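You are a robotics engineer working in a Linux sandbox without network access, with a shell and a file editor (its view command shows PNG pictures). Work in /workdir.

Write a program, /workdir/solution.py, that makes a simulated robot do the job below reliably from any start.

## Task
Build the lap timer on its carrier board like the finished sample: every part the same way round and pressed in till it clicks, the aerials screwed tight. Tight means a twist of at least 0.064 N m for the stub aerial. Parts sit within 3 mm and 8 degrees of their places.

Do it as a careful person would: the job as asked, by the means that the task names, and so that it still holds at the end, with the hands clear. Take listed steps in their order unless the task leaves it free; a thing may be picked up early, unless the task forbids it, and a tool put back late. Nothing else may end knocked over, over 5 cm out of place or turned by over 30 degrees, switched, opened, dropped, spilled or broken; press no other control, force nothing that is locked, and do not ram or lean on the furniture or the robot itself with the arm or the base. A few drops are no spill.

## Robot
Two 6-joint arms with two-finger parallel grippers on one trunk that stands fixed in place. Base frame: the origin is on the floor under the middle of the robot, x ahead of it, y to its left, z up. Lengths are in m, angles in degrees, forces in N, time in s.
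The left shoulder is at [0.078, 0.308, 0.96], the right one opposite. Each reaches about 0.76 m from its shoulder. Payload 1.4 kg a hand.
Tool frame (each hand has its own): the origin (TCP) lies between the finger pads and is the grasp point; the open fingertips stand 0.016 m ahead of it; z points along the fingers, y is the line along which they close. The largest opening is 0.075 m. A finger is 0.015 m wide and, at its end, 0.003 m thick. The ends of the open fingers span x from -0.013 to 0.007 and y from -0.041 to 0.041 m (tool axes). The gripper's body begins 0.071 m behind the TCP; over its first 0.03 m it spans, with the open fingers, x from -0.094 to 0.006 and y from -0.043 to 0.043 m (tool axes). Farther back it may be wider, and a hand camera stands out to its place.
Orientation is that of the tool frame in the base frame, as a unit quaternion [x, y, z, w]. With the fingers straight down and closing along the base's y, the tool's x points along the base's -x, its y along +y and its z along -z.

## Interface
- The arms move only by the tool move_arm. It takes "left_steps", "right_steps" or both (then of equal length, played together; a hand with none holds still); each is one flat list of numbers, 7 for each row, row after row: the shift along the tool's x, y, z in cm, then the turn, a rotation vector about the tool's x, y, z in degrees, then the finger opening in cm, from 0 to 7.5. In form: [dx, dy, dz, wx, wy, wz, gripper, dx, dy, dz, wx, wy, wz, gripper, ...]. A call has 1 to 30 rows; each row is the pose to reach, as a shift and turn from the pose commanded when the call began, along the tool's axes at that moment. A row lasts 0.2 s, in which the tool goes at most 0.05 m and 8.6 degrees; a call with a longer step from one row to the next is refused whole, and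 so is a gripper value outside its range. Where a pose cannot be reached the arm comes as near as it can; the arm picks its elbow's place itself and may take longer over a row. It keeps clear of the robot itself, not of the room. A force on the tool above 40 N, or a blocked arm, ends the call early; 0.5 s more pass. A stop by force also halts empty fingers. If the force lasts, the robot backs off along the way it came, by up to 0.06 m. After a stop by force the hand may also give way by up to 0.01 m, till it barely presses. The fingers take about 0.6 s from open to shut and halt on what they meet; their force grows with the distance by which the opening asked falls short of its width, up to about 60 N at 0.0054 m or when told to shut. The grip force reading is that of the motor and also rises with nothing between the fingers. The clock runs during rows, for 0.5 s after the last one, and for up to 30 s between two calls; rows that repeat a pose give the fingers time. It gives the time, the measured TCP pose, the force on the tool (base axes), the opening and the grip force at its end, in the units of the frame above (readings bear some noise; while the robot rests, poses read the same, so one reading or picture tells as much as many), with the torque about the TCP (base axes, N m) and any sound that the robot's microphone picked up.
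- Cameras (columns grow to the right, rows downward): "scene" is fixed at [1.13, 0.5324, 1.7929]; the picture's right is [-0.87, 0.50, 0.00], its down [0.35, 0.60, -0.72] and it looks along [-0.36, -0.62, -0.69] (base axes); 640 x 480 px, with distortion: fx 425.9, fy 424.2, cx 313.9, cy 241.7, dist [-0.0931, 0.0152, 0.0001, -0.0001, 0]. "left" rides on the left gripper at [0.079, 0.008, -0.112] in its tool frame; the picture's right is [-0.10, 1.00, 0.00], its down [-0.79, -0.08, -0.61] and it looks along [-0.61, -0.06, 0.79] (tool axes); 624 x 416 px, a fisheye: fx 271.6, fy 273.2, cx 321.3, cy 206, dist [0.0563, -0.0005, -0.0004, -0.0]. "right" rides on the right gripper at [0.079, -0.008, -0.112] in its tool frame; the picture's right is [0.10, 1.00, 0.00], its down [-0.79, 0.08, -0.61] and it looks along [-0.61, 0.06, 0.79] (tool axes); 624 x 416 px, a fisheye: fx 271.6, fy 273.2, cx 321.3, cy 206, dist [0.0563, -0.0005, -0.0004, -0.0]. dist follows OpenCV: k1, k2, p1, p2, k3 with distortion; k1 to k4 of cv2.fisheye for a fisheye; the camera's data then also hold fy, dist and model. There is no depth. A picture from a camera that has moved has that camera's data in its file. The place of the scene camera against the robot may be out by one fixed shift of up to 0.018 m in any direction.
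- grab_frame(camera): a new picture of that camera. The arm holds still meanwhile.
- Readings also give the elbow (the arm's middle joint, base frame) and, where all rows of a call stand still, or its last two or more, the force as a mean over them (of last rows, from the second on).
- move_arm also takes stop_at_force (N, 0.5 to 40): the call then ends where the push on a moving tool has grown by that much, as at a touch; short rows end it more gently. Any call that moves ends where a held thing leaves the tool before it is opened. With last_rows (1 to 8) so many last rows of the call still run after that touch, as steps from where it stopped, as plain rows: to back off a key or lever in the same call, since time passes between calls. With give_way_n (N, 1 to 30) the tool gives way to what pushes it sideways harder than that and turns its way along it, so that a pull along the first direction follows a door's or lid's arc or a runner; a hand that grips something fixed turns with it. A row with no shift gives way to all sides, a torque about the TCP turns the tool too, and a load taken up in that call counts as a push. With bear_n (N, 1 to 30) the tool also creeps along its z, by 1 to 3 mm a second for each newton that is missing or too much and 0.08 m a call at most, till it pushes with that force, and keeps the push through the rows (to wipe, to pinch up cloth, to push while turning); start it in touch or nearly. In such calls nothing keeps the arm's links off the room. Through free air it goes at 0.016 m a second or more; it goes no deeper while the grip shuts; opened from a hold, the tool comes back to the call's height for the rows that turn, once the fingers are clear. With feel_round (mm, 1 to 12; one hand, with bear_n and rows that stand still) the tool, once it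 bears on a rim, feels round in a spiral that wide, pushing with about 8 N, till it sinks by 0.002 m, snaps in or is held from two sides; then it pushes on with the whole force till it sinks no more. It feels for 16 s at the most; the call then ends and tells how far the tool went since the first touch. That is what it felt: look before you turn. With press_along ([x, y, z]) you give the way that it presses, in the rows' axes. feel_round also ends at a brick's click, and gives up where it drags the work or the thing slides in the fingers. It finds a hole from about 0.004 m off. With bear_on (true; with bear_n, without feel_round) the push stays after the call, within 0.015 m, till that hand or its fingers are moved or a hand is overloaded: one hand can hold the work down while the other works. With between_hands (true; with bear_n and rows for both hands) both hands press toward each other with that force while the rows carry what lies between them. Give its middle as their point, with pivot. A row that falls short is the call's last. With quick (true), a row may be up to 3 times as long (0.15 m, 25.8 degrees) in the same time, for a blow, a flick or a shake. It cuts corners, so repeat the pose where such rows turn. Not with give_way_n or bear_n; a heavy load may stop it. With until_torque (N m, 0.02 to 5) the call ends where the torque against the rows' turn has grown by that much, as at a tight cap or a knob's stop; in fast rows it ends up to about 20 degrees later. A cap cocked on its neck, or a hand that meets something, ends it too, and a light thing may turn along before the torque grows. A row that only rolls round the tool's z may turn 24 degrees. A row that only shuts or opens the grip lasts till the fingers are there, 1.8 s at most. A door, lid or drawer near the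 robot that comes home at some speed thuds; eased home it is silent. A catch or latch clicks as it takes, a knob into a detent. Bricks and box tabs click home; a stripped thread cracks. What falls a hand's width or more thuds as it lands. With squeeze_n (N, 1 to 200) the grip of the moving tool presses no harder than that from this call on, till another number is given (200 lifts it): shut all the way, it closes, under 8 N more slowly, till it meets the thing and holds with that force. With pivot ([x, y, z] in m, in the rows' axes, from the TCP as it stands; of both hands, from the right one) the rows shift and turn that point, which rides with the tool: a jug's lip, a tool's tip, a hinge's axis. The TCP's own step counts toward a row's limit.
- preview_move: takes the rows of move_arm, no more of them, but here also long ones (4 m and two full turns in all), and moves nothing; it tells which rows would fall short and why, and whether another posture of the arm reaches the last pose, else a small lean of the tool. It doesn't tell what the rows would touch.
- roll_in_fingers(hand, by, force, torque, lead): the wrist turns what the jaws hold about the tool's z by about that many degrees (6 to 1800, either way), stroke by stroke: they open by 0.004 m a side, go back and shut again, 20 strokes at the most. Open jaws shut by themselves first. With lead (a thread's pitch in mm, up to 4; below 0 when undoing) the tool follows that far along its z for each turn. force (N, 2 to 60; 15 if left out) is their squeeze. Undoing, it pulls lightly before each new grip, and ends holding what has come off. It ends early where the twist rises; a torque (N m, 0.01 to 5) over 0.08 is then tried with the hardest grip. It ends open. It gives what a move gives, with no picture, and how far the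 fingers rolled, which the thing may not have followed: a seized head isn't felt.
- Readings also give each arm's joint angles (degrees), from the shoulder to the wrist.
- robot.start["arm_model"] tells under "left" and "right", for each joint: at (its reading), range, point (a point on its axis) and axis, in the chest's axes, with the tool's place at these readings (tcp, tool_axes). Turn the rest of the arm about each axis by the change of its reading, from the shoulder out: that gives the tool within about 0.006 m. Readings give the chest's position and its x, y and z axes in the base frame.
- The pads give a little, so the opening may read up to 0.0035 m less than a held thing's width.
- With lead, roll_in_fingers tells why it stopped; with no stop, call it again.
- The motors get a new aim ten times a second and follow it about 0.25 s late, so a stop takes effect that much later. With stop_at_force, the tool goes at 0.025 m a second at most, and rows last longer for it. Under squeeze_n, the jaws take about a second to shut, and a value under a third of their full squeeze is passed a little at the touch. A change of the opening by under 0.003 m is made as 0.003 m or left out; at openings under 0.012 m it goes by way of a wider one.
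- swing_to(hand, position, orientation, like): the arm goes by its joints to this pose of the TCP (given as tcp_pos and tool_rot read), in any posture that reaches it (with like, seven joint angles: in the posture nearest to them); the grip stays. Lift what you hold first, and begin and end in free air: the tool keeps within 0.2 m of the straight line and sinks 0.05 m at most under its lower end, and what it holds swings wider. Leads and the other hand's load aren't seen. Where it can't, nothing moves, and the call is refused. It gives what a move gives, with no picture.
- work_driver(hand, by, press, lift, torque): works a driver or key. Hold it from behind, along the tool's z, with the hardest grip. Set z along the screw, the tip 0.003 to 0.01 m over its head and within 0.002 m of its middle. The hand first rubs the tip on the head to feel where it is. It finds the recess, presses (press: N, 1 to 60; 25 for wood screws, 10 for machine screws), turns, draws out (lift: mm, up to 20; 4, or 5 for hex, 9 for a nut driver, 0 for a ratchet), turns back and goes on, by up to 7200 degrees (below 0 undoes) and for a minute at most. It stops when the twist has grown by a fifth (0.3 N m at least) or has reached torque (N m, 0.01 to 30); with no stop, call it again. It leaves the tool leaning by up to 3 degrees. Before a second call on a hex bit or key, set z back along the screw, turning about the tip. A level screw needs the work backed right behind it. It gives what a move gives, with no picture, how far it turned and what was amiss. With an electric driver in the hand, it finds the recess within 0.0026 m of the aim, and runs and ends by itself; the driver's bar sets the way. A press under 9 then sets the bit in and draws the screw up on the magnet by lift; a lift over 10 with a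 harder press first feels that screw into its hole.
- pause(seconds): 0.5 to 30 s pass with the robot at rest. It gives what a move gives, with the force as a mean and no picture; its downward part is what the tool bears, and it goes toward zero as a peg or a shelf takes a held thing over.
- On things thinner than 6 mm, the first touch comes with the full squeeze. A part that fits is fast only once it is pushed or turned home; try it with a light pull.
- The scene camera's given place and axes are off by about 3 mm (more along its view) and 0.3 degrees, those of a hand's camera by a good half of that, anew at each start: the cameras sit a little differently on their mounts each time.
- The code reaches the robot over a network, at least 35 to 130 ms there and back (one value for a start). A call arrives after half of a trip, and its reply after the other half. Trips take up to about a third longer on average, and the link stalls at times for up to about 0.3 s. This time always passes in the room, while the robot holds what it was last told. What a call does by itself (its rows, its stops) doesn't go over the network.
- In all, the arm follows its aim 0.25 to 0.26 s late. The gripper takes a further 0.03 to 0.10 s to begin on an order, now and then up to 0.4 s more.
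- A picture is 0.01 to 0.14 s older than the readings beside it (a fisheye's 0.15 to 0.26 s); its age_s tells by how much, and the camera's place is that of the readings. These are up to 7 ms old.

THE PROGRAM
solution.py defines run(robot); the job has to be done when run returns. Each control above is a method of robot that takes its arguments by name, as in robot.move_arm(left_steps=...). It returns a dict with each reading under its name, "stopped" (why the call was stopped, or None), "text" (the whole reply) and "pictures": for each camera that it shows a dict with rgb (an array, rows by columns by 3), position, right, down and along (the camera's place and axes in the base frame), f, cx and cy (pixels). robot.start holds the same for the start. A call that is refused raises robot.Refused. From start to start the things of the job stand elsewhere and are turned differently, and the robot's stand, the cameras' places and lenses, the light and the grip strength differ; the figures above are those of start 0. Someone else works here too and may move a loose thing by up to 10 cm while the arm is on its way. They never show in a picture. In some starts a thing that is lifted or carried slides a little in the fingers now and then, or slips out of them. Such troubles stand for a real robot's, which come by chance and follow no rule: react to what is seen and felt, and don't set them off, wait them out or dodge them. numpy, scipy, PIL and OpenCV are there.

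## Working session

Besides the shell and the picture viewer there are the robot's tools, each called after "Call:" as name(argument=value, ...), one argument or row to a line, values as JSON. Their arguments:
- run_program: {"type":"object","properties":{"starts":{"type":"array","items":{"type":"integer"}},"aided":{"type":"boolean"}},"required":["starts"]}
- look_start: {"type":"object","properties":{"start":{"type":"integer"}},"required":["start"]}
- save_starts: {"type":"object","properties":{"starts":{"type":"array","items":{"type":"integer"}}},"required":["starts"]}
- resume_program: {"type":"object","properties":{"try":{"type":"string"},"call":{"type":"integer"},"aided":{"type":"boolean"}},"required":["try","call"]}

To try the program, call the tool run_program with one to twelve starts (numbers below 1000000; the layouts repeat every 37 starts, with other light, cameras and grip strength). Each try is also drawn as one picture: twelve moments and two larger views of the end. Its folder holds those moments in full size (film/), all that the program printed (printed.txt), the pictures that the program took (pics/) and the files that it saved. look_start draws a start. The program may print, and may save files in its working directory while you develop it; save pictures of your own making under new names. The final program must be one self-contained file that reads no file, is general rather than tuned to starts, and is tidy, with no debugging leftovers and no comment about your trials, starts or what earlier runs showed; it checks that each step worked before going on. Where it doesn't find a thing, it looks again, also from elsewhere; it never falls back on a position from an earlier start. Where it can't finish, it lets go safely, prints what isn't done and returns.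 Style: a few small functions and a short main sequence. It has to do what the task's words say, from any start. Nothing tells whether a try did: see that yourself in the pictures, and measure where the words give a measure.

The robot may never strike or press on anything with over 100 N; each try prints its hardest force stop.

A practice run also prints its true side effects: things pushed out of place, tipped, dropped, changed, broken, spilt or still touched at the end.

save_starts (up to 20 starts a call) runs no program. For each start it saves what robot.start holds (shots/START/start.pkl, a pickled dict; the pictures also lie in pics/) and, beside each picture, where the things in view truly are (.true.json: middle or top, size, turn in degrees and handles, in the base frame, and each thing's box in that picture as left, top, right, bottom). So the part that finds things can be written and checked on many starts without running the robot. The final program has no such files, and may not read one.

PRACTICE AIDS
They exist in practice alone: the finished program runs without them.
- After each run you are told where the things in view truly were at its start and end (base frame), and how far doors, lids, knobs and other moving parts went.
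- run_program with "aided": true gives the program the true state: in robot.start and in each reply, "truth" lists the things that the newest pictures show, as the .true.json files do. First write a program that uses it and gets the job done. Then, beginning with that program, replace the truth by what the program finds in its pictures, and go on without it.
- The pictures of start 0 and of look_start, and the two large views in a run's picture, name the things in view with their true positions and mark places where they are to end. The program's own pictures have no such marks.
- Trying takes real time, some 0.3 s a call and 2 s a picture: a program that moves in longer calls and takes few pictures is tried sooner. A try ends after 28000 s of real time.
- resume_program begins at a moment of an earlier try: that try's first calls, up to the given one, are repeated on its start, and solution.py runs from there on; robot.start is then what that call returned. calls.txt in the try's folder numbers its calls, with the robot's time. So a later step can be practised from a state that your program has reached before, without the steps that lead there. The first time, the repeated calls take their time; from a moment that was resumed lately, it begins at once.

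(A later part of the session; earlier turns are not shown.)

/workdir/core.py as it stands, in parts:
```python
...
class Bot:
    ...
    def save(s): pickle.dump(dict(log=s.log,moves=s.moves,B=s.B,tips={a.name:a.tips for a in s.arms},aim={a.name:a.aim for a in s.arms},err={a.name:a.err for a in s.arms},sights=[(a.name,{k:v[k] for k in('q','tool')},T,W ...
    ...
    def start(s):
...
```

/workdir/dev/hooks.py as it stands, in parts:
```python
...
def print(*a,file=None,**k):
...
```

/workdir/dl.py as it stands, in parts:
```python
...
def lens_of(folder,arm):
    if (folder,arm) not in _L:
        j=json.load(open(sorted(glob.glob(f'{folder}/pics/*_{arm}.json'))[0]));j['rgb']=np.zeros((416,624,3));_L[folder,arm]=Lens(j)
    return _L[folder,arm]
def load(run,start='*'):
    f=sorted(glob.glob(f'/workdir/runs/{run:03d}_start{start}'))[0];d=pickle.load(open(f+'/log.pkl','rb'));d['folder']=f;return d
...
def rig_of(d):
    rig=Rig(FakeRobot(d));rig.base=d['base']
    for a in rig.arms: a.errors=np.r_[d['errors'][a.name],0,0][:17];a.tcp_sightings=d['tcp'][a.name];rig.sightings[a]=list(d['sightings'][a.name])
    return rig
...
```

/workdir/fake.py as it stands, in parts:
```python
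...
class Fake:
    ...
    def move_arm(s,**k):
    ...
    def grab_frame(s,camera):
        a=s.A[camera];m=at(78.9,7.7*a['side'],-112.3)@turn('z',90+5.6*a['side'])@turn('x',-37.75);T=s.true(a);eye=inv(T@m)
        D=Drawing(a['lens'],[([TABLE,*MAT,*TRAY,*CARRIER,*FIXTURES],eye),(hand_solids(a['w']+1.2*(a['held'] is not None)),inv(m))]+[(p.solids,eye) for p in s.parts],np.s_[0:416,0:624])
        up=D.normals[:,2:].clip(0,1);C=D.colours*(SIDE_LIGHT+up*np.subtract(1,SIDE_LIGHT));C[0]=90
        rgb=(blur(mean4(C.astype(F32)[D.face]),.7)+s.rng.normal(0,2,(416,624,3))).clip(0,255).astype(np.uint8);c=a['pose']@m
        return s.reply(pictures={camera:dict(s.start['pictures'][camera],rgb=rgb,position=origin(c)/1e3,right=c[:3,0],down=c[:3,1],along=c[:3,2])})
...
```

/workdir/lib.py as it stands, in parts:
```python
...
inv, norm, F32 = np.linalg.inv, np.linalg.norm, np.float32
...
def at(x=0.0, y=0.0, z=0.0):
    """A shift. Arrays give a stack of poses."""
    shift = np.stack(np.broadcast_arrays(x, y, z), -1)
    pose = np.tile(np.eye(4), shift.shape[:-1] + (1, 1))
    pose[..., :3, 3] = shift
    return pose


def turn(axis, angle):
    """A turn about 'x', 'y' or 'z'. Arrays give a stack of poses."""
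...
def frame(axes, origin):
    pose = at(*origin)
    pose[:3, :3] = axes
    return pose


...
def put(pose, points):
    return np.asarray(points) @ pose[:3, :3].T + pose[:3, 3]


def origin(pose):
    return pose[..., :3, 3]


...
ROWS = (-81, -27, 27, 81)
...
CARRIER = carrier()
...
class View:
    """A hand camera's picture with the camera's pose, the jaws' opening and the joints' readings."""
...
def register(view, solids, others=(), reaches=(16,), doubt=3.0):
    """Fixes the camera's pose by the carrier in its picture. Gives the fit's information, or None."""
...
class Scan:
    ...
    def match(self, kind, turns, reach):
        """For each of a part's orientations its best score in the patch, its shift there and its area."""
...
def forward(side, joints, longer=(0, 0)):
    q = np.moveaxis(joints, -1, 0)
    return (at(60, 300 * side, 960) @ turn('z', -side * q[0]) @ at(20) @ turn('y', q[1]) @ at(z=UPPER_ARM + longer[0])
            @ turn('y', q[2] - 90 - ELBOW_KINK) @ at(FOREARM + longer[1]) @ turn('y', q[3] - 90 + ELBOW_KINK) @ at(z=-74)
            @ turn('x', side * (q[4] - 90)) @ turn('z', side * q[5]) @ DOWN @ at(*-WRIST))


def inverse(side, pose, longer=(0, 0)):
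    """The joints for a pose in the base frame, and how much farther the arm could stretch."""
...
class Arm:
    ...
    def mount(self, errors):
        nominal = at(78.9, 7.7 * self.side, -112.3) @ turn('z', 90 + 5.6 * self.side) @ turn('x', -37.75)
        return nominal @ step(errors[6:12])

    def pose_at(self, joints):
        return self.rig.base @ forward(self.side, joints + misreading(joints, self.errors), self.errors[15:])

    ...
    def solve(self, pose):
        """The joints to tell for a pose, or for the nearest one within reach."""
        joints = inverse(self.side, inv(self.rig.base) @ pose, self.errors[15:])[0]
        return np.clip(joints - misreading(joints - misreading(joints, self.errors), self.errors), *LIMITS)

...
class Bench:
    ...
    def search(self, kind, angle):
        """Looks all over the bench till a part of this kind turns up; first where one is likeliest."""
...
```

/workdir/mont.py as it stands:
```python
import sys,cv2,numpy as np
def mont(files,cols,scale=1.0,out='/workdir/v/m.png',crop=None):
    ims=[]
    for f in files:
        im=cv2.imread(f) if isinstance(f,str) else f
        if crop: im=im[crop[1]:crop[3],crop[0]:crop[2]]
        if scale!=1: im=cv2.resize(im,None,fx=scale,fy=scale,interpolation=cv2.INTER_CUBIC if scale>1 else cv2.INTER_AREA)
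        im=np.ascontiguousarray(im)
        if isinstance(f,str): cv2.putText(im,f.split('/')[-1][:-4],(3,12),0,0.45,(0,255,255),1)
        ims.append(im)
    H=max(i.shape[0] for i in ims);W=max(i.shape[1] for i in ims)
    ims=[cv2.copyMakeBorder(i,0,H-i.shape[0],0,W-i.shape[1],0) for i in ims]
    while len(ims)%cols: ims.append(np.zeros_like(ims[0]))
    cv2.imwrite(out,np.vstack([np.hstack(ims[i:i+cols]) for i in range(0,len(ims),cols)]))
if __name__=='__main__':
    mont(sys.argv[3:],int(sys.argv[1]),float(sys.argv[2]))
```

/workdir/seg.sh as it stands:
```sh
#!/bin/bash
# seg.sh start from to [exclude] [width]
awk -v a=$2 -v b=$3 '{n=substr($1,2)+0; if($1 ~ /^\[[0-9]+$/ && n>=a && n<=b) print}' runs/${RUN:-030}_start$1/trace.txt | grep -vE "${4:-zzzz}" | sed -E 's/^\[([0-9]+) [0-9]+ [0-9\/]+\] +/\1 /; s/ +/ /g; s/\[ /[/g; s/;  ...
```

```bash
cd /workdir; sed -n 1,3p runs/030_start577/calls.txt | cut -c1-300; sed -n 160,190p runs/030_start577/calls.txt | cut -c1-260; ls runs/030_start577 runs/030_start577/film; cat dl.py
```

```text
1 1.1 s swing_to
2 2.0 s swing_to
3 4.7 s move_arm
160 387.9 s move_arm
161 389.8 s move_arm
162 389.9 s grab_frame
163 392.3 s move_arm
164 393.4 s move_arm
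165 395.4 s move_arm
166 402.1 s move_arm
167 402.2 s grab_frame
168 407.1 s move_arm
169 408.2 s move_arm
170 409.7 s move_arm
171 411.1 s swing_to
172 411.9 s swing_to
173 413.2 s move_arm
174 414.0 s swing_to
175 414.9 s swing_to
176 415.9 s move_arm
177 417.2 s move_arm
178 418.1 s swing_to
179 418.9 s swing_to
180 420.0 s move_arm
181 421.0 s move_arm
182 421.9 s move_arm
183 422.7 s swing_to
184 423.6 s swing_to
185 424.7 s move_arm
186 425.5 s swing_to
187 426.4 s swing_to
188 428.1 s move_arm
189 429.0 s swing_to
190 429.8 s swing_to
runs/030_start577:
calls.txt
film
film.png
log.pkl
pics
printed.txt
solution.py
trace.txt

runs/030_start577/film:
00_0s.png
01_68s.png
02_167s.png
03_273s.png
04_434s.png
05_781s.png
06_1288s.png
07_1653s.png
08_2037s.png
09_2505s.png
10_3086s.png
11_3660s.png
from lib import *
import pickle,glob,json,common_dev
from mont import mont
np.set_printoptions(precision=2,suppress=True,linewidth=170,legacy='1.25')
_L={}
def lens_of(folder,arm):
    if (folder,arm) not in _L:
        j=json.load(open(sorted(glob.glob(f'{folder}/pics/*_{arm}.json'))[0]));j['rgb']=np.zeros((416,624,3));_L[folder,arm]=Lens(j)
    return _L[folder,arm]
def load(run,start='*'):
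    f=sorted(glob.glob(f'/workdir/runs/{run:03d}_start{start}'))[0];d=pickle.load(open(f+'/log.pkl','rb'));d['folder']=f;return d
def view(d,i):
    v=d['views'][i];f=d['folder'];fs=sorted(x for x in glob.glob(f+'/pics/*.png') if '/000_' not in x)
    fs.sort(key=lambda x:int(x.split('/')[-1].split('_')[0]))
    return View(cv2.imread(fs[i-len(d['views'])] if i>=0 else fs[i])[:,:,::-1].copy(),lens_of(f,v['arm']),v['camera'],v['mount'],v['opening'],v['joints'])
def ortho(v,x0,x1,y0,y1,z,res,grid=0):
    X,Y=np.meshgrid(np.arange(x1,x0,-res),np.arange(y1,y0,-res),indexing='ij')
    uv=v.pixel(np.stack([X,Y,0*X+z],-1)).astype(F32);im=cv2.remap(v.rgb[:,:,::-1].copy(),uv,None,cv2.INTER_CUBIC)
    if grid:
        for x in np.arange(np.ceil(x0/grid)*grid,x1,grid):
            for y in np.arange(np.ceil(y0/grid)*grid,y1,grid): cv2.circle(im,(int((y1-y)/res),int((x1-x)/res)),2 if x%100==0 and y%100==0 else 1,(255,255,0),-1)
    return im
def close(v,P,half=25,size=150):
    z=np.array(P,float)-origin(v.camera);z/=norm(z);x=np.cross(z,[0,0,1]);x/=norm(x);y=np.cross(z,x);k=np.linspace(-half,half,size)
    uv=v.pixel(P+k[None,:,None]*x+k[:,None,None]*y).astype(F32);return cv2.remap(v.rgb[:,:,::-1].copy(),uv,None,cv2.INTER_CUBIC)
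def drawn(v,bodies,alpha=1):
    w=np.s_[0:416,0:624];D=Drawing(v.lens,[(s,inv(v.camera)@p) for s,p in bodies],w);R=mean4(D.colours[D.face]);a=mean4((D.face>0).astype(F32))[...,None]
    return View(np.clip(R if alpha==1 else v.rgb*(1-a*alpha)+R*a*alpha,0,255).astype(np.uint8),v.lens,v.camera,v.mount,v.opening,v.joints)
class FakeRobot:
    Refused=ValueError
    def swing_to(s,**k): raise ValueError
    def __init__(s,d):
        st=int(d['folder'].split('start')[-1]);s.start=common_dev.start(st%37)
def rig_of(d):
    rig=Rig(FakeRobot(d));rig.base=d['base']
    for a in rig.arms: a.errors=np.r_[d['errors'][a.name],0,0][:17];a.tcp_sightings=d['tcp'][a.name];rig.sightings[a]=list(d['sightings'][a.name])
    return rig
NAMES={'video receiver module':RECEIVER,'green processor module':PROCESSOR,'purple logger module':LOGGER,'blue display module':DISPLAY,'red power module':POWER,'round buzzer':BUZZER,'yellow fuse':FUSE,'round cell':CELL,'stub aerial':AERIAL,'red key cap':STOP_CAP,'green key cap':START_CAP,'menu knob':KNOB}
def centre_of(v):
    c=v.camera;r=(c@turn('x',19))[:3,2];return origin(c)-origin(c)[2]*r/r[2]
def parts_of(L): return [Part(KINDS[k],*p) for k,*p in L]
FURN=height_map([TABLE,LEDGE,*FIXTURES])
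def bench_of(d,i):
    v=d['views'][i];b=Bench.__new__(Bench);b.loose,b.fitted=parts_of(v['loose']),parts_of(v['fitted']);P=lambda x:x if np.ndim(x)>1 else at(*x);b.missed=[];b.tray=moved(P(v['tray']),TRAY);b.carrier=v.get('carrier',np.eye(4));b.failures=[];b.furniture=FURN;b.mat=moved(P(v.get('mat',(0,0,0))),MAT);b.rig=type('R',(),{})();b.update();return b
def fitpics(d,fits,half=22,size=130):
    ims=[]
    for f in fits:
        v=view(d,f['view']);k=KINDS[f['kind']];m=put(f['pose'],[0,0,k.size[2]/2]);b=bench_of(d,f['view']);h=half*max(k.size)/24 if half<30 else half
        im=np.vstack([close(v,m,h,size),close(drawn(v,[(k.solids,f['pose']),(b.board(),np.eye(4)),(v.hand[:4],v.tool)]),m,h,size)])
        cv2.putText(im,f"{d['folder'].split('start')[-1]}.{f['view']} m{f['match']:.2f}",(1,10),0,.38,(255,255,0),1);ims.append(im)
    return ims
```

```bash
cd /workdir; sed -i 's/${4:-zzzz}/locate|${4:-zzzz}/; s/s\/array\/\//s\/array\/\/; s\/ (the readings are from after the stop)\/\/; s\/the force on the tool passed its limit\/LIMIT\//' seg.sh; ./seg.sh 572 425 445 "lower" 260; echo; ./seg.sh 571 368 380 "lower" 260; echo; ./seg.sh 571 430 452 "lower" 260; echo; ./seg.sh 585 440 470 "lower" 260
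```

```text
426 AT [-0.2 3.1 10.3 -4.7 -7.1 0.4] raw [0.3 2.6 10.3 -5.4 -7.5 0.4] slip [0.3 -0.1 -2.3 -0.8 0.4 0.9] m0.92 
429 ON [1.3 3.4 4.8 -4.5 -6.5 0.2] raw [2. 2.9 4.7 -4.6 -6.5 0.2] slip [-0. -0.2 -1.9 -0.8 0.3 0.9] m0.91 want z5.1
433 HOOKED [1.7 -1.1] [0.7 -0.4] [-3.7 1.1 -0.4 0.1 1.2 -0.1]
434 AT [-0.1 -0.1 2.1 -0. 0.6 -0.5] raw [1.4 -1. 1.7 -0. 0.3 -0.4] slip [-0.1 -0.4 -2.1 -0.6 0.6 0.9] m0.95 
434 SITS True [0.1 2.1 0.6]
436 STROKE 40 4 41 w11.9 stud [-9. -2.8 -4. ] hand 0 (([70.1, 24.3, 32.4]), 153.0, 0)
436 TWIST tz 0.08 F [-5.7 0.5 5.8] Tfull [-0.1, 0.12, 0.08] arm [-24.9 3.3]
437 <move_arm> {'stopped': 'stopped in row 1 (left hand): LIMIT at 40 N (the readings are from after the stop)', 'left OOR': 'row 1 (row 1: the arm is
440 <move_arm> {'stopped': 'stopped in row 3 (left hand): LIMIT at 40 N (the readings are from after the stop)'}
443 <move_arm> {'stopped': 'stopped in row 3 (left hand): LIMIT at 40 N (the readings are from after the stop)'}
445 FASTEN left p50 y14 l0 [-5.1 -5.1 46.1] 75 slack 7

377 SITS True [1.3 0.5 2.6]
377 REVIEW True
377 TROUBLE the hand does not hold the stub aerial squarely 
377 FASTEN left p50 y15 l0 [-7.3 0. 33.1] 75 slack 17

433 STROKE 75 4 760 w11.6 stud [11. -0.6 1.5] hand [-8. -2.1 -4.3 0.7 0.6 -0.3] (([60.1, 29.1, 31.4]), 82.0, 0)
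433 TWIST tz 0.02 F [13.5 -2.6 -0.5] Tfull [-0.04, 0.22, 0.02] arm [14. -12.8]
439 STROKE 75 4 834 w11.6 stud [12.7 -0.6 1.9] hand [-9.4 -2.4 -8.5 0.8 1.6 -0.4] (([61.1, 28.1, 34.4]), 9.0, 2)
439 TWIST tz 0.00 F [6.7 -1.4 1. ] Tfull [-0.09, 0.21, 0.0] arm [34.2 -17.1]
440 <move_arm> {'left OOR': 'row 1 (row 1: the arm is stretched; short by 0.0 m and 11.0 degrees)'}
449 CARRIER [18.5 -0.4 0. 0. 0. -2.5]
449 SITS True [0.9 -0.3 1.4]
449 REVIEW True
449 TROUBLE the hand does not hold the stub aerial squarely 
449 FASTEN left p50 y13 l0 [-7.3 0. 46.1] 60 slack 9

440 AT [2.7 2.7 8.9 -0.1 -8.3 0.5] raw [3.4 2.6 9. -0.4 -8.6 0.4] slip [-0.4 -0.3 -1.1 -0.5 0.3 0.6] m0.88 
443 ON [1.4 3.2 5.3 0.4 -8.6 -0.1] raw [1.9 3.2 5.3 0.2 -8.9 -0.2] slip [-0.5 -0.5 -1.1 -0.7 0.6 0.7] m0.88 want z5.1
447 HOOKED [2. 0.1] [0.8 0. ] [-4. -3.1 -0.3 -0.8 1.2 -0.6]
448 CARRIER [-7.4 -1.1 0. 0. 0. -1.5]
448 AT [-0.2 -0.4 2.6 -0.7 0.7 -0. ] raw [1.4 -0.3 2.3 -0.6 0.6 -0. ] slip [-0.5 -0.6 -1.3 -0.7 0.7 0.6] m0.91 
448 SITS True [0.5 2.6 1. ]
450 STROKE 55 4 55 w11.6 stud [-9.5 -2.6 -3.4] hand 0 (([65.7, -72.9, 32.4]), 169.0, 0)
450 TWIST tz 0.11 F [-6.5 -4.9 5.6] Tfull [-0.05, 0.12, 0.11] arm [2.9 -11.3]
453 <move_arm> {'stopped': 'stopped in row 2 (right hand): LIMIT at 40 N (the readings are from after the stop)'}
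455 FASTEN right p40 y73 l0 [-1.6 -5.9 34.3] 120 slack 22
456 <move_arm> {'stopped': 'stopped in row 6 (right hand): LIMIT at 40 N (the readings are from after the stop)'}
460 <move_arm> {'stopped': 'stopped in row 4 (right hand): LIMIT at 40 N (the readings are from after the stop)'}
464 <move_arm> {'stopped': 'stopped in row 3 (right hand): LIMIT at 40 N (the readings are from after the stop)'}
466 TROUBLE the right arm was stopped on its way 
466 FASTEN right p35 y43 l0 [-3.9 -3.9 47.8] 90 slack 36
```

```bash
cd /workdir; cat > solution.py <<'E'
def run(robot):
    print(robot.start['text'])
    z=[0,0,0,0,0,0]
    print(robot.preview_move(left_steps=z+[0])['text'])
    print(robot.preview_move(left_steps=z+[2.09])['text'])
    r=robot.grab_frame(camera='left');r=robot.grab_frame(camera='scene')
    r=robot.move_arm(left_steps=(z+[2.09])*2);print(r['text'])
    r=robot.grab_frame(camera='left');r=robot.grab_frame(camera='scene')
E
```

```text
(no output)
```

Call:
resume_program(
  try="030_start577",
  call=169,
  aided=true,
)

```text
start 577: the program ran to its end; ended at 411 s after 7 calls; force stops 1, the hardest at 40 N; side effects: lt aerial1 is still touched; picture: runs/031_start577/film.png
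truly, at the start (base frame, m): video receiver module middle [0.448, -0.148, 0.774], turned -91.0 degrees; video receiver module middle [0.563, -0.159, 0.768], turned -8.0 degrees; video receiver module middle [0.425, 0.04, 0.768], turned 49.0 degrees; video receiver module middle [0.426, -0.046, 0.768], turned 21.0 degrees; green processor module middle [0.459, -0.206, 0.774], turned 34.0 degrees; purple logger module middle [0.453, -0.424, 0.767], turned 29.0 degrees; blue display module middle [0.513, -0.297, 0.773], turned -91.0 degrees; red power module middle [0.386, -0.161, 0.768], turned 179.0 degrees; round buzzer middle [0.396, -0.094, 0.769], turned 27.0 degrees; yellow fuse middle [0.407, -0.419, 0.766], turned -22.0 degrees; round cell middle [0.52, 0.346, 0.779], turned -97.0 degrees; round cell middle [0.48, 0.172, 0.769], turned 1.0 degrees; stub aerial middle [0.64, 0.205, 0.766], turned -47.0 degrees; stub aerial middle [0.464, 0.332, 0.776], turned -30.0 degrees; stub aerial middle [0.375, 0.323, 0.766], turned -139.0 degrees; stub aerial middle [0.403, 0.379, 0.766], turned 120.0 degrees
truly, at the end (base frame, m): video receiver module middle [0.448, -0.148, 0.774], turned -91.0 degrees; video receiver module middle [0.563, -0.159, 0.768], turned -8.0 degrees; video receiver module middle [0.425, 0.04, 0.768], turned 49.0 degrees; video receiver module middle [0.426, -0.046, 0.768], turned 21.0 degrees; green processor module middle [0.459, -0.206, 0.774], turned 34.0 degrees; purple logger module middle [0.453, -0.424, 0.767], turned 29.0 degrees; blue display module middle [0.513, -0.297, 0.773], turned -91.0 degrees; red power module middle [0.386, -0.161, 0.768], turned 179.0 degrees; round buzzer middle [0.611, -0.004, 0.78], turned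 88.0 degrees; yellow fuse middle [0.61, 0.104, 0.781], turned 90.0 degrees; round cell middle [0.52, 0.346, 0.779], turned -97.0 degrees; round cell middle [0.48, 0.172, 0.769], turned 1.0 degrees; stub aerial middle [0.64, 0.205, 0.766], turned -47.0 degrees; stub aerial middle [0.61, 0.023, 0.804], turned 76.0 degrees; stub aerial middle [0.375, 0.323, 0.766], turned -139.0 degrees; stub aerial middle [0.403, 0.379, 0.766], turned 120.0 degrees
time: 408.2
left_tcp_pos: [0.6458, 0.0146, 0.9067]
left_tool_rot: [0.653, 0.522, -0.284, 0.47]
left_contact_force: [-4.5, 0.3, 7.7]
left_ft_torque: [-0.08, 0.27, -0.01]
left_grip_width: 0.0119
left_grip_force: 24.7
left_joint angles: [15.4, 74.3, 0.0, 21.7, 42.1, 32.2, -63.5]
left_elbow: [0.324, 0.227, 1.0309]
right_tcp_pos: [0.2346, -0.5094, 0.9741]
right_tool_rot: [0.421, 0.906, -0.018, 0.041]
right_contact_force: [0.2, -0.2, 1.0]
right_ft_torque: [-0.04, 0.01, -0.01]
right_grip_width: 0.0232
right_grip_force: 0.0
right_joint angles: [-50.2, 5.0, 0.0, 100.1, 69.9, 89.9, -0.4]
right_elbow: [0.0869, -0.3329, 1.223]
left joints allow a turn about the tool's z of: [50.0, 0.0]
chest position: [0.0001, 0.0, 0.96]
chest axes: [[1.0, 0.0, 0.0], [0.0, 1.0, 0.0], [0.0, 0.0, 1.0]]
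every row is in reach
every row is in reach
time: 411.1
left_tcp_pos: [0.6167, 0.0248, 0.8365]
left_tool_rot: [0.632, 0.575, -0.332, 0.399]
left_contact_force: [8.9, -2.0, -0.3]
left_mean force: [-16.84, 3.05, -5.55]
left_ft_torque: [0.07, 0.07, 0.02]
left_grip_width: 0.021
left_grip_force: 0.4
left_joint angles: [15.2, 75.4, 0.0, 30.9, 43.3, 32.2, -63.2]
left_elbow: [0.326, 0.228, 1.026]
left hand out of reach, approached as far as the arm can: row 1 (row 1: the arm is stretched; short by 0.0 m and 14.0 degrees)
right_tcp_pos: [0.2346, -0.5095, 0.974]
right_tool_rot: [0.421, 0.906, -0.018, 0.041]
right_contact_force: [1.1, -0.4, -0.6]
right_mean force: [0.56, -0.73, -0.04]
right_ft_torque: [0.03, 0.0, -0.01]
right_grip_width: 0.0232
right_grip_force: 0.0
right_joint angles: [-50.2, 5.0, 0.0, 100.1, 69.8, 89.9, -0.4]
right_elbow: [0.0869, -0.3329, 1.223]
left joints allow a turn about the tool's z of: [50.0, 0.0]
chest position: [0.0001, 0.0, 0.96]
chest axes: [[1.0, 0.0, 0.0], [0.0, 1.0, 0.0], [0.0, 0.0, 1.0]]
stops so far: 1, the hardest at 40 N
stopped in row 2 (left hand): the force on the tool passed its limit at 40 N (the readings are from after the stop); the commanded pose is now the measured one
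```

```bash
cd /workdir; ls runs/031_start577/pics | tail -12; cat runs/031_start577/calls.txt | tail -12; python - <<'E'
import cv2,glob,numpy as np
fs=sorted(glob.glob('runs/031_start577/pics/*.png'))[-4:]
print(fs)
ims=[cv2.imread(f) for f in fs]
L=[i for i,f in zip(ims,fs) if 'left' in f];S=[cv2.resize(i[120:328,200:512],(624,416),interpolation=cv2.INTER_CUBIC) for i,f in zip(ims,fs) if 'scene' in f]
cv2.imwrite('v/m.png',np.vstack([np.hstack(L),np.hstack(S)]))
E
```

```text
204_left.json
204_left.png
205_scene.json
205_scene.png
207_left.json
207_left.png
208_scene.json
208_scene.png
165 395.4 s move_arm
166 402.1 s move_arm
167 402.2 s grab_frame
168 407.1 s move_arm
169 408.2 s move_arm
170 408.4 s preview_move
171 408.5 s preview_move
172 408.6 s grab_frame
173 408.8 s grab_frame
174 411.1 s move_arm
175 411.2 s grab_frame
176 411.4 s grab_frame
['runs/031_start577/pics/204_left.png', 'runs/031_start577/pics/205_scene.png', 'runs/031_start577/pics/207_left.png', 'runs/031_start577/pics/208_scene.png']
```

View /workdir/v/m.png

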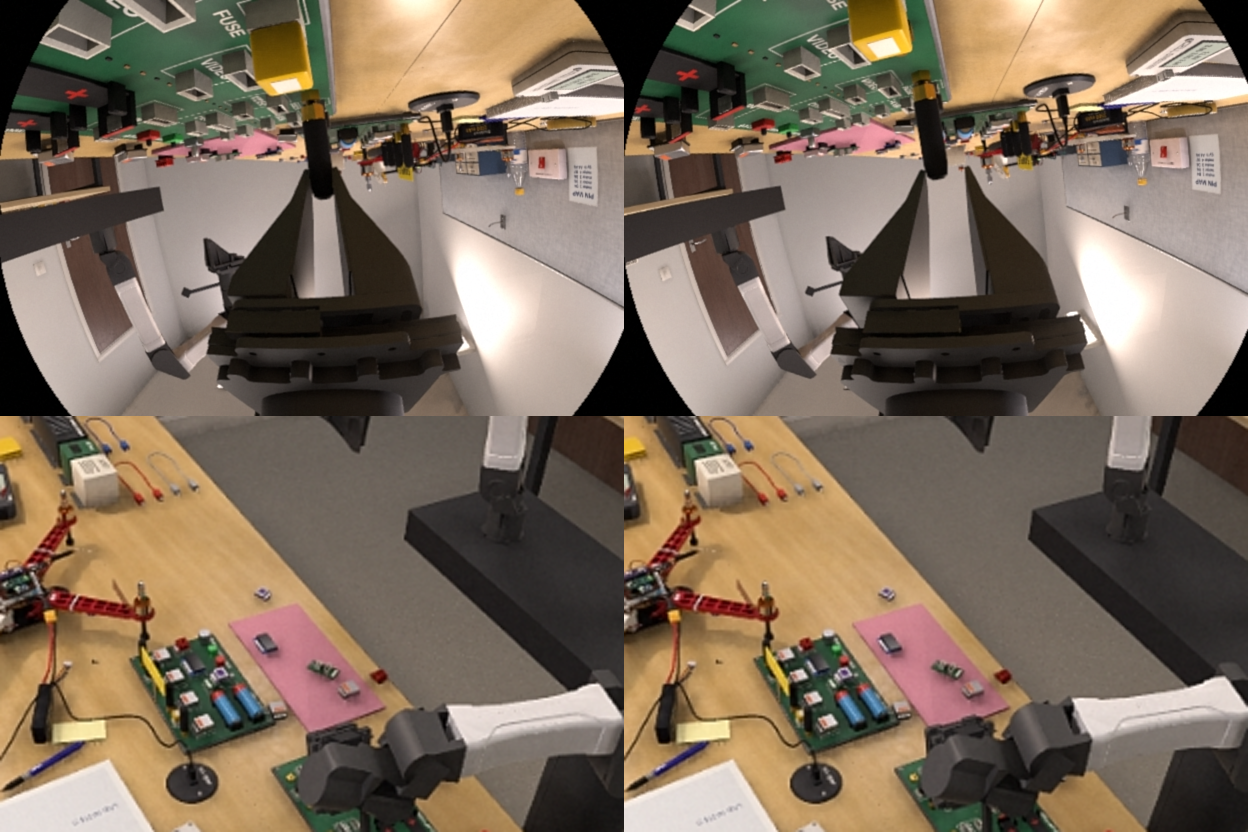

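```bash
cd /workdir; export OMP_NUM_THREADS=1 OPENBLAS_NUM_THREADS=1; python - <<'E'
from dl import *
d=load(30,577);rig=rig_of(d);a=rig.arms[1]
for n in (204,207):
    p=json.load(open(f'runs/031_start577/pics/{n}_left.json'));print({k:v for k,v in p.items() if k in('position','age_s')})
    left, _, right = np.linalg.svd(np.stack([p['right'], p['down'], p['along']], 1))
    camera = frame(left @ right, np.multiply(p['position'], 1e3));j=inverse(1, camera @ inv(a.mount(np.zeros(12))))[0];print(j,origin(a.pose_at(j)))
    v=View(cv2.imread(f'runs/031_start577/pics/{n}_left.png')[:,:,::-1].copy(),lens_of(d['folder'],'left'),a.pose_at(j)@a.mount(a.errors),a.mount(a.errors),12,j)
    print(register(v,CARRIER,reaches=(50,12),doubt=20) is not None,origin(v.tool),a.solve(v.tool))
print(d['views'][44]['joints'],origin(a.pose_at(d['views'][44]['joints'])),origin(d['views'][44]['camera']@inv(d['views'][44]['mount'])))
for j in ([15.4, 74.3,21.7, 42.1, 32.2, -63.5],[15.2, 75.4, 30.9, 43.3, 32.2, -63.2]): print(origin(forward(1,np.array(j))),origin(a.pose_at(np.array(j))))
print(a.errors)
E
```

```text
{'position': [0.6668, 0.1488, 0.8978], 'age_s': 0.16}
[ 15.32  72.88  22.54  40.76  32.04 -63.64] [101.39 -29.2  132.95]
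False [101.39 -29.2  132.95] [ 15.32  72.88  22.54  40.76  32.04 -63.64]
{'position': [0.6279, 0.1626, 0.8152], 'age_s': 0.179}
[ 15.02  76.08  30.33  44.06  32.12 -63.33] [ 66.49 -16.5   48.95]
False [ 66.49 -16.5   48.95] [ 15.02  76.08  30.33  44.06  32.12 -63.33]
[ 37.65  52.82  78.46  -2.12 131.21  33.86] [ 44.16 -32.46  51.69] [ 48.08 -29.62  55.31]
[645.53  14.52 906.55] [ 97.88 -28.87 120.35]
[616.73  24.6  836.41] [ 67.69 -18.57  53.29]
[-0.96  0.65 -1.51  3.81  0.25  0.47  0.17  0.07  1.31  0.04  0.04  0.04  0.15 -0.01  0.51 -1.51  0.22]
```

```bash
cd /workdir; cat > solution.py <<'E'
def show(r): print(' | '.join(l[5:] for l in r['text'].split('\n') if l.startswith(('left','time','stop'))))
def run(robot):
    show(robot.start)
    z=[0,0,0,0,0,0]
    for i in range(4): show(robot.pause(seconds=.5))
    r=robot.grab_frame(camera='left')
E
```

```text
(no output)
```

Call:
resume_program(
  try="030_start577",
  call=168,
  aided=false,
)

```text
start 577: the program ran to its end; ended at 412 s after 5 calls; force stops 1, the hardest at 40 N; side effects: lt aerial1 is still touched; picture: runs/032_start577/film.png
truly, at the start (base frame, m): video receiver module middle [0.448, -0.148, 0.774], turned -91.0 degrees; video receiver module middle [0.563, -0.159, 0.768], turned -8.0 degrees; video receiver module middle [0.425, 0.04, 0.768], turned 49.0 degrees; video receiver module middle [0.426, -0.046, 0.768], turned 21.0 degrees; green processor module middle [0.459, -0.206, 0.774], turned 34.0 degrees; purple logger module middle [0.453, -0.424, 0.767], turned 29.0 degrees; blue display module middle [0.513, -0.297, 0.773], turned -91.0 degrees; red power module middle [0.386, -0.161, 0.768], turned 179.0 degrees; round buzzer middle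 [0.396, -0.094, 0.769], turned 27.0 degrees; yellow fuse middle [0.407, -0.419, 0.766], turned -22.0 degrees; round cell middle [0.52, 0.346, 0.779], turned -97.0 degrees; round cell middle [0.48, 0.172, 0.769], turned 1.0 degrees; stub aerial middle [0.64, 0.205, 0.766], turned -47.0 degrees; stub aerial middle [0.464, 0.332, 0.776], turned -30.0 degrees; stub aerial middle [0.375, 0.323, 0.766], turned -139.0 degrees; stub aerial middle [0.403, 0.379, 0.766], turned 120.0 degrees
truly, at the end (base frame, m): video receiver module middle [0.448, -0.148, 0.774], turned -91.0 degrees; video receiver module middle [0.563, -0.159, 0.768], turned -8.0 degrees; video receiver module middle [0.425, 0.04, 0.768], turned 49.0 degrees; video receiver module middle [0.426, -0.046, 0.768], turned 21.0 degrees; green processor module middle [0.459, -0.206, 0.774], turned 34.0 degrees; purple logger module middle [0.453, -0.424, 0.767], turned 29.0 degrees; blue display module middle [0.513, -0.297, 0.773], turned -91.0 degrees; red power module middle [0.386, -0.161, 0.768], turned 179.0 degrees; round buzzer middle [0.61, -0.004, 0.78], turned 88.0 degrees; yellow fuse middle [0.61, 0.104, 0.781], turned 90.0 degrees; round cell middle [0.52, 0.346, 0.779], turned -97.0 degrees; round cell middle [0.48, 0.172, 0.769], turned 1.0 degrees; stub aerial middle [0.64, 0.205, 0.766], turned -47.0 degrees; stub aerial middle [0.61, 0.023, 0.804], turned 75.0 degrees; stub aerial middle [0.375, 0.323, 0.766], turned -139.0 degrees; stub aerial middle [0.403, 0.379, 0.766], turned 120.0 degrees
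 407.1 | tcp_pos: [0.6297, 0.0187, 0.8642] | tool_rot: [0.644, 0.562, -0.304, 0.421] | contact_force: [-7.4, 0.1, 7.3] | ft_torque: [0.01, 0.23, 0.04] | grip_width: 0.0118 | grip_force: 24.1 | joint angles: [15.8, 75.5, 0.0, 25.0, 44.9, 34.1, -63.3] | elbow: [0.325, 0.225, 1.0259] | joints allow a turn about the tool's z of: [50.0, 0.0]
 408.2 | tcp_pos: [0.6445, 0.0156, 0.9049] | tool_rot: [0.653, 0.524, -0.284, 0.468] | contact_force: [-6.7, 0.4, 10.6] | mean force: [-6.79, 0.87, 8.64] | ft_torque: [-0.14, 0.43, -0.04] | grip_width: 0.0119 | grip_force: 24.7 | joint angles: [15.4, 73.3, 0.0, 23.8, 41.3, 32.5, -63.6] | elbow: [0.3229, 0.2278, 1.0358]
 409.3 | tcp_pos: [0.6327, 0.0189, 0.8687] | tool_rot: [0.645, 0.548, -0.308, 0.435] | contact_force: [-12.7, 1.7, 5.1] | mean force: [-7.19, 0.46, 7.55] | ft_torque: [-0.34, 0.33, -0.05] | grip_width: 0.0119 | grip_force: 25.0 | joint angles: [15.4, 75.3, 0.0, 25.8, 43.0, 32.3, -63.6] | elbow: [0.3259, 0.2268, 1.027]
 410.5 | tcp_pos: [0.6141, 0.0238, 0.8274] | tool_rot: [0.63, 0.577, -0.34, 0.393] | contact_force: [10.7, -1.4, -3.1] | mean force: [-29.77, 4.58, 2.88] | ft_torque: [-0.03, 0.03, -0.09] | grip_width: 0.0119 | grip_force: 24.9 | joint angles: [15.2, 77.2, 0.0, 29.1, 44.5, 31.7, -63.3] | elbow: [0.328, 0.2271, 1.0191] |  so far: 1, the hardest at 40 N | ed (left hand): the force on the tool passed its limit at 40 N (the readings are from after the stop); the commanded pose is now the measured one
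 411.6 | tcp_pos: [0.6182, 0.0226, 0.8383] | tool_rot: [0.634, 0.569, -0.333, 0.403] | contact_force: [5.9, -0.7, -1.5] | mean force: [9.96, -1.85, -1.22] | ft_torque: [-0.09, 0.04, -0.04] | grip_width: 0.0119 | grip_force: 24.3 | joint angles: [15.2, 76.1, 0.0, 29.5, 43.5, 31.8, -63.3] | elbow: [0.327, 0.2271, 1.0238] |  so far: 1, the hardest at 40 N
```

```bash
cd /workdir; grep -h TWIST runs/030_*/trace.txt | sed -E 's/.*arm \[ *//; s/\]//' | awk '{r=sqrt($1*$1+$2*$2); h[int(r/3)*3]++} END{for(k in h) print k,h[k]}' | sort -n
```

```text
0 57
3 84
6 248
9 187
12 75
15 37
18 4
21 2
24 4
33 16
36 2
39 2
57 11
60 2
63 1
```

```bash
cd /workdir; export OMP_NUM_THREADS=1 OPENBLAS_NUM_THREADS=1; cat > a16.py <<'E'
from dl import *
import re,sys
rows=[]
for f in sorted(glob.glob(f'runs/{int(sys.argv[1]):03d}_start*')):
    d=pickle.load(open(f+'/log.pkl','rb'));d['folder']=f;rig=rig_of(d);A={a.name:a for a in rig.arms};L=open(f+'/trace.txt').read().split('\n')
    L=[l for l in L if 'locate' not in l]
    for i,l in enumerate(L):
        m=re.match(r'\[(\d+) .*STROKE (\d+) (\d+) (-?\d+) w([\d.]+) stud \[(.*?)\].*array\(\[(.*?)\]\), ([-\d.]+), (\d+)',l)
        if not m: continue
        n=int(m[1]);v=[v for v in d['views'] if v['n']<=n][-1];a=A[v['arm']];start=a.pose_at(v['joints']);tr=np.array(eval('['+m[7]+']'));stud=np.array([tr[0],tr[1],6])
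        stud=put(start@inv(v['camera']@inv(v['mount']))@v['carrier'],[58,min(ROWS,key=lambda y:abs(y-tr[1])),6])
        end=at(*stud)@turn('z',-int(m[2]))@at(*-stud)@start;j=a.solve(end)
        t=re.search(r'TWIST tz ([-\d.]+) F \[(.*?)\].*arm \[(.*?)\]',L[i+1]);off=np.array(t[3].split(),float);want=put(inv(rig.base),[58,min(ROWS,key=lambda y:abs(y-tr[1])),6])[:2]-put(inv(rig.base),origin(end))[:2]
        bad=any('LIMIT' in x or 'limit' in x or 'reach' in x for x in L[i+1:i+4])
        rows.append((int(f[-3:]),n,int(m[2]),int(m[3]),int(m[4]),v['joints'][2],j[2],norm(off-want),bad,tr[0],tr[2],int(m[9]),float(t[1]),j[4],j[3]))
R=np.array(rows,float);np.save('v/strokes.npy',R)
for lo,hi in((0,25),(25,30),(30,35),(35,40),(40,45),(45,50),(50,60),(60,80),(80,180)):
    s=R[(R[:,6]>=lo)&(R[:,6]<hi)]
    if len(s): print(lo,hi,len(s),'miss med %.1f 90%% %.1f max %.1f'%(np.median(s[:,7]),np.percentile(s[:,7],90),s[:,7].max()),'bad',s[:,8].sum())
np.set_printoptions(precision=1)
print(R[(R[:,7]>7)|(R[:,8]>0)])
E
python a16.py 30
```

```text
0 25 7 miss med 18.6 90% 38.8 max 38.9 bad 4.0
25 30 24 miss med 1.8 90% 4.3 max 45.1 bad 1.0
30 35 72 miss med 1.2 90% 3.0 max 18.4 bad 1.0
35 40 47 miss med 1.3 90% 3.8 max 14.2 bad 0.0
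40 45 196 miss med 1.1 90% 3.0 max 12.2 bad 0.0
45 50 114 miss med 1.0 90% 2.8 max 11.6 bad 0.0
50 60 211 miss med 1.2 90% 2.4 max 14.8 bad 0.0
60 80 42 miss med 1.2 90% 2.3 max 9.9 bad 0.0
80 180 19 miss med 1.8 90% 3.0 max 3.6 bad 0.0
[[ 562.   292.    75.     1.  1500.    31.    42.5    7.5    0.    53.8   29.4    0.     0.1   56.9   21.4]
 [ 562.   479.    75.     1.  1488.    47.9   43.6   10.4    0.    53.9   29.4    0.     0.    56.4   28. ]
 [ 562.   663.    75.     1.  1492.    49.9   44.8    8.4    0.    52.7   29.4    0.     0.   125.9   20.8]
 [ 562.   816.    90.     1.  1544.    44.2   44.8    9.4    0.    55.    29.4    0.     0.    52.3   31.7]
 [ 566.   278.    90.     1.  1476.    33.4   40.5   12.2    0.    59.9   29.4    0.    -0.    52.5   34.1]
 [ 566.   430.    90.     1.  1480.    53.9   41.9    9.9    0.    59.6   29.4    0.    -0.    48.8   37.2]
 [ 566.   600.    75.     1.  1502.    53.5   45.4    9.1    0.    56.3   29.4    0.    -0.1   51.5   24.5]
 [ 566.   740.   105.     1.  1554.    42.4   31.9    9.9    0.    60.2   29.4    0.     0.    45.8   47.4]
 [ 567.   483.    75.     1.  1532.    58.6   58.     7.3    0.    58.6   29.4    0.     0.    57.2   15.9]
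 [ 567.   686.    75.     1.  1475.    45.8   46.6   11.6    0.    58.7   29.4    0.     0.   124.2   18.6]
 [ 567.   859.    90.     1.  1484.    55.4   64.8    9.9    0.    56.5   29.4    0.    -0.1   54.6   15.4]
 [ 569.   575.    70.     4.    71.    43.7   36.9    8.6    0.    55.3   31.4    4.     0.1   53.    15.6]
 [ 571.   320.    75.     1.  1532.    48.3   43.5    9.7    0.    51.4   29.4    0.     0.    54.7   25.4]
 [ 571.   427.    75.     4.   685.    53.3   36.4   14.2    0.    59.1   31.4    0.    -0.    54.2   36.9]
 [ 571.   433.    75.     4.   760.    53.6   22.4   17.5    0.    60.1   31.4    0.     0.    53.6   45.3]
 [ 571.   439.    75.     4.   834.    51.8   18.8   38.9    1.    61.1   34.4    2.     0.    54.2   47.7]
 [ 571.   524.    60.     1.  1495.    43.2   41.5    7.4    0.    69.1   29.4    0.     0.    64.3   28.2]
 [ 572.   360.    75.     4.  1174.    52.4   51.6    7.3    0.    70.8   30.4    0.     0.1  124.3   10.9]
 [ 572.   391.    75.     1.  1479.    62.4   52.7   14.3    0.    68.8   29.4    0.    -0.   128.7   14.5]
 [ 572.   436.    40.     4.    41.    66.8   23.4   38.8    1.    70.1   32.4    0.     0.1   52.4   41. ]
 [ 572.   898.    90.     1.  1541.    48.6   58.7   10.     0.    56.7   29.4    0.    -0.1  125.5   17.9]
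 [ 572.  1029.   120.     1.  1494.    50.7   59.6   12.5    0.    24.3   29.4    0.    -0.1   44.2   33.6]
 [ 577.   169.   105.     4.   105.    78.5   28.3   45.1    1.    69.3   32.4    0.     0.    33.7   49.2]
 [ 577.   205.   120.     4.   225.    35.4   19.5   17.6    0.    70.3   31.4    0.     0.1   43.    59. ]
 [ 577.   362.    40.     4.    40.    87.8   34.7    6.9    1.    71.    32.4    0.     0.1   42.9   53.3]
 [ 579.   275.    75.     1.  1473.    42.7   36.7    7.9    0.    47.    29.4    0.     0.1  126.6   26.3]
 [ 579.   421.    60.     4.    91.    49.9   30.2   18.4    0.    47.7   32.4    0.     0.    55.2   29.1]
 [ 579.   437.    45.     4.   136.    56.1   19.2   34.     1.    50.7   32.4    0.     0.1   54.6   36.9]
 [ 579.   665.    75.     1.  1520.    44.1   46.6    9.8    0.    51.4   29.4    0.    -0.1  122.1   25.4]
 [ 581.   259.    90.     1.  1522.    56.2   43.7    9.1    0.    50.2   29.4    0.    -0.    49.9   35.6]
 [ 581.   399.   105.     1.  1554.    54.8   51.7   12.     0.    49.6   29.4    0.     0.    47.4   36.3]
 [ 581.   552.    90.     1.  1481.    45.9   59.8    9.1    0.    48.8   29.4    0.    -0.   125.5   21.3]
 [ 581.   682.   120.     1.  1513.    44.6   54.7   14.8    0.    49.    29.4    0.    -0.    45.1   41. ]
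 [ 585.   249.   105.     1.  1509.    52.8   52.8    9.5    0.    69.8   29.4    0.    -0.   123.1   38.2]
 [ 585.   404.    90.     1.  1523.    51.4   59.3    9.3    0.    67.8   29.4    0.     0.   121.8   24.8]
 [ 585.   450.    55.     4.    55.   103.9   21.2   11.4    1.    65.7   32.4    0.     0.1  141.7   72.2]
 [ 585.   617.    80.     4.    80.    70.8   18.8   18.6    0.    65.    32.4    0.     0.    48.3   57.6]
 [ 585.   725.    90.     1.  1532.    56.3   42.3    8.2    0.    65.    29.4    0.     0.    51.4   38. ]
 [ 588.   247.   120.     1.  1561.    54.    53.1    7.7    0.    55.2   29.4    0.     0.   110.4   57.2]
 [ 588.   372.   135.     1.  1529.    58.7   45.    10.1    0.    55.6   29.4    0.     0.    61.3   65. ]]
```

```bash
cd /workdir; ./seg.sh 571 355 452 "lower|TWIST" 150; echo; ./seg.sh 579 300 365 "lower" 170
```

```text
357 ON [1.4 -2.2 4.8 -1.7 7.1 0.2] raw [3.1 -1.9 4.5 -1.6 6.8 0.3] slip [-0.8 -0.1 -1.7 -0. 1. 0.4] m0.92 want z5.1
361 HOOKED [-2. -0.4] [0.8 0.2] [-0.4 0.4 2.1 -0. 0.4 0. ]
362 AT [0.6 0. 2.1 -0. -0.3 0.1] raw [1.8 0.2 2.1 -0.1 -0.8 0.1] slip [-0.9 -0.1 -1.9 -0.1 1.4 0.5] m0.89 
362 SITS True [0.6 2.1 0.3]
364 STROKE 85 4 85 w11.8 stud [-1. 0.2 -0.4] hand 0 (([51.1, 31. , 32.4]), 95.0, 0)
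367 FASTEN left p55 y30 l0 [-7.5 -2. 45.4] 90 slack 9
377 SITS True [1.3 0.5 2.6]
377 REVIEW True
377 TROUBLE the hand does not hold the stub aerial squarely 
377 FASTEN left p50 y15 l0 [-7.3 0. 33.1] 75 slack 17
385 STROKE 75 4 160 w12.0 stud [0.9 -0.7 1.6] hand [0.4 -0. -1.4 -0.2 0.2 0.3] (([52.1, 30.1, 31.4]), -40.0, 0)
391 STROKE 75 4 235 w12.0 stud [1.7 -1.5 2.2] hand [-2.2 -0.8 -1.5 0.1 -0.1 0.4] (([53.1, 30.1, 31.4]), -114.0, 0)
397 STROKE 75 4 310 w12.0 stud [2. -1.3 1.3] hand [-2.1 -0.8 1.6 0.2 -0.3 0.4] (([53.1, 30.1, 31.4]), 170.0, 0)
403 STROKE 75 4 385 w12.0 stud [2.2 -1.5 1.3] hand [-1. -0.4 0.8 0.2 -0.2 0.2] (([53.1, 30.1, 31.4]), 96.0, 0)
409 STROKE 75 4 460 w12.0 stud [3.8 -1.3 1.3] hand [-2.6 -0.9 1.9 0.2 -0.1 0.3] (([55.1, 29.1, 31.4]), 20.0, 0)
415 STROKE 75 4 535 w12.0 stud [5.2 -1.7 1.5] hand [-1.9 -0.7 0.2 -0.1 -0.1 0.3] (([56.1, 29.1, 31.4]), -54.0, 0)
421 STROKE 75 4 610 w12.0 stud [7.4 -2. 1.5] hand [-5. -1.6 0.1 0.4 0.1 0.5] (([58.1, 28.1, 31.4]), -130.0, 0)
425 CARRIER [9.2 0.1 0. 0. 0. -1.5]
427 STROKE 75 4 685 w12.0 stud [9.9 -1.4 1.9] hand [-4.8 -1.4 -3.2 0.5 0.4 0.4] (([59.1, 29.1, 31.4]), 157.0, 0)
433 STROKE 75 4 760 w11.6 stud [11. -0.6 1.5] hand [-8. -2.1 -4.3 0.7 0.6 -0.3] (([60.1, 29.1, 31.4]), 82.0, 0)
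439 STROKE 75 4 834 w11.6 stud [12.7 -0.6 1.9] hand [-9.4 -2.4 -8.5 0.8 1.6 -0.4] (([61.1, 28.1, 34.4]), 9.0, 2)
440 <move_arm> {'left OOR': 'row 1 (row 1: the arm is stretched; short by 0.0 m and 11.0 degrees)'}
449 CARRIER [18.5 -0.4 0. 0. 0. -2.5]
449 SITS True [0.9 -0.3 1.4]
449 REVIEW True
449 TROUBLE the hand does not hold the stub aerial squarely 
449 FASTEN left p50 y13 l0 [-7.3 0. 46.1] 60 slack 9

305 FREE True 9.1
307 taken w11.4 slip [0.8 -0. -1.3 -0.1 0.8 0.3]
307 goal SEAT ('p65 y15 l0', 'slack 12')
310 AT [-6.9 8. 9.7 -1.8 7. 1.2] raw [-6. 8.2 9.6 -1.8 6.5 1.2] slip [0.7 -0.2 -1.3 -0.2 1.3 0.4] m0.91 
313 ON [2.8 -1.1 14.9 -2.3 5.9 -1.2] raw [4.3 -0.8 14.7 -2.1 4.9 -1.2] slip [0.3 -0.1 -1.3 -0.1 2.3 0.4] m0.80 want z5.1
316 <move_arm> {'stopped': 'stopped in row 8 (left hand): LIMIT at 40 N (the readings are from after the stop)'}
318 <swing_to> {'stopped': 'stopped (left hand): LIMIT at 40 N (the readings are from after the stop)'}
319 <move_arm> {'stopped': 'stopped in row 30 (left hand): the arm was blocked'}
321 HOOKED [-2. -0.4] [0.8 0.2] [-7.8 -2.2 -6.5 0.2 -1.4 0.5]
322 AT [-2.4 -8.2 -6.2 -0.1 -0.8 0.3] raw [-2. -8.2 -6.1 -0.3 -0.3 0.3] slip [0.9 -0.2 -1.3 -0.2 1.8 0.5] m0.86 
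322 SITS False [8.5 -6.2 0.8]
324 FREE True 4.6
327 AT [0.5 0.1 10.1 1.9 -8.1 0. ] raw [1.5 0.3 10.2 1.9 -8.1 0. ] slip [1.1 -0.1 -1.4 -0.2 1.8 0.5] m0.89 
330 ON [1.6 -2.7 5. 1.7 -7.8 0.2] raw [1.8 -2.6 5. 1.8 -7.7 0.2] slip [1.3 -0.1 -1.9 -0.2 1.7 0.4] m0.87 want z5.1
334 HOOKED [2. 0.4] [2.5 0.5] [1.7 2.1 3.8 0.3 -0. -0.1]
335 AT [2.1 0.5 4.9 -0.1 0.8 -0.1] raw [1.3 0.4 4.9 -0.3 1.9 -0. ] slip [1.6 -0. -2.1 -0.1 0.7 0.3] m0.88 
335 SITS False [2.1 4.9 0.9]
337 FREE True 8.2
340 AT [-0.8 -0.3 8.5 2.2 -7.6 -0.1] raw [-0.4 -0.2 8.6 2.3 -7.9 -0.1] slip [1.6 -0. -2.1 -0. 0.9 0.2] m0.89 
343 ON [0.8 -2.5 4.9 1.8 -7.8 0.1] raw [0.6 -2.5 4.9 1.9 -7.8 0.2] slip [1.8 0. -2.6 0.1 1. 0.3] m0.88 want z5.1
347 HOOKED [2. 0.4] [-1. -0.2] [-4.3 1.1 -1.1 0.8 1.3 -0.3]
348 AT [-4.1 -1.4 0.3 0.2 1.9 -0.4] raw [-4.9 -1.6 0.3 -0.1 2.8 -0.3] slip [2.1 -0.1 -2.7 0. 0.1 0.4] m0.90 
348 SITS True [4.4 0.3 1.9]
350 STROKE 65 4 66 w11.5 stud [-2.6 -1.7 0.2] hand 0 (([38.7, 27.3, 31.4]), 142.0, 4)
350 TWIST tz -0.02 F [5.7 -2.2 1.8] Tfull [-0.16, -0.12, -0.02] arm [16.6 -4.9]
353 FASTEN left p60 y15 l0 [-10.4 0. 46. ] 75 slack 6
363 REVIEW False
363 TROUBLE the hand does not hold the stub aerial squarely 
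365 scan v89 [58.9 26.4 34.9] []
```

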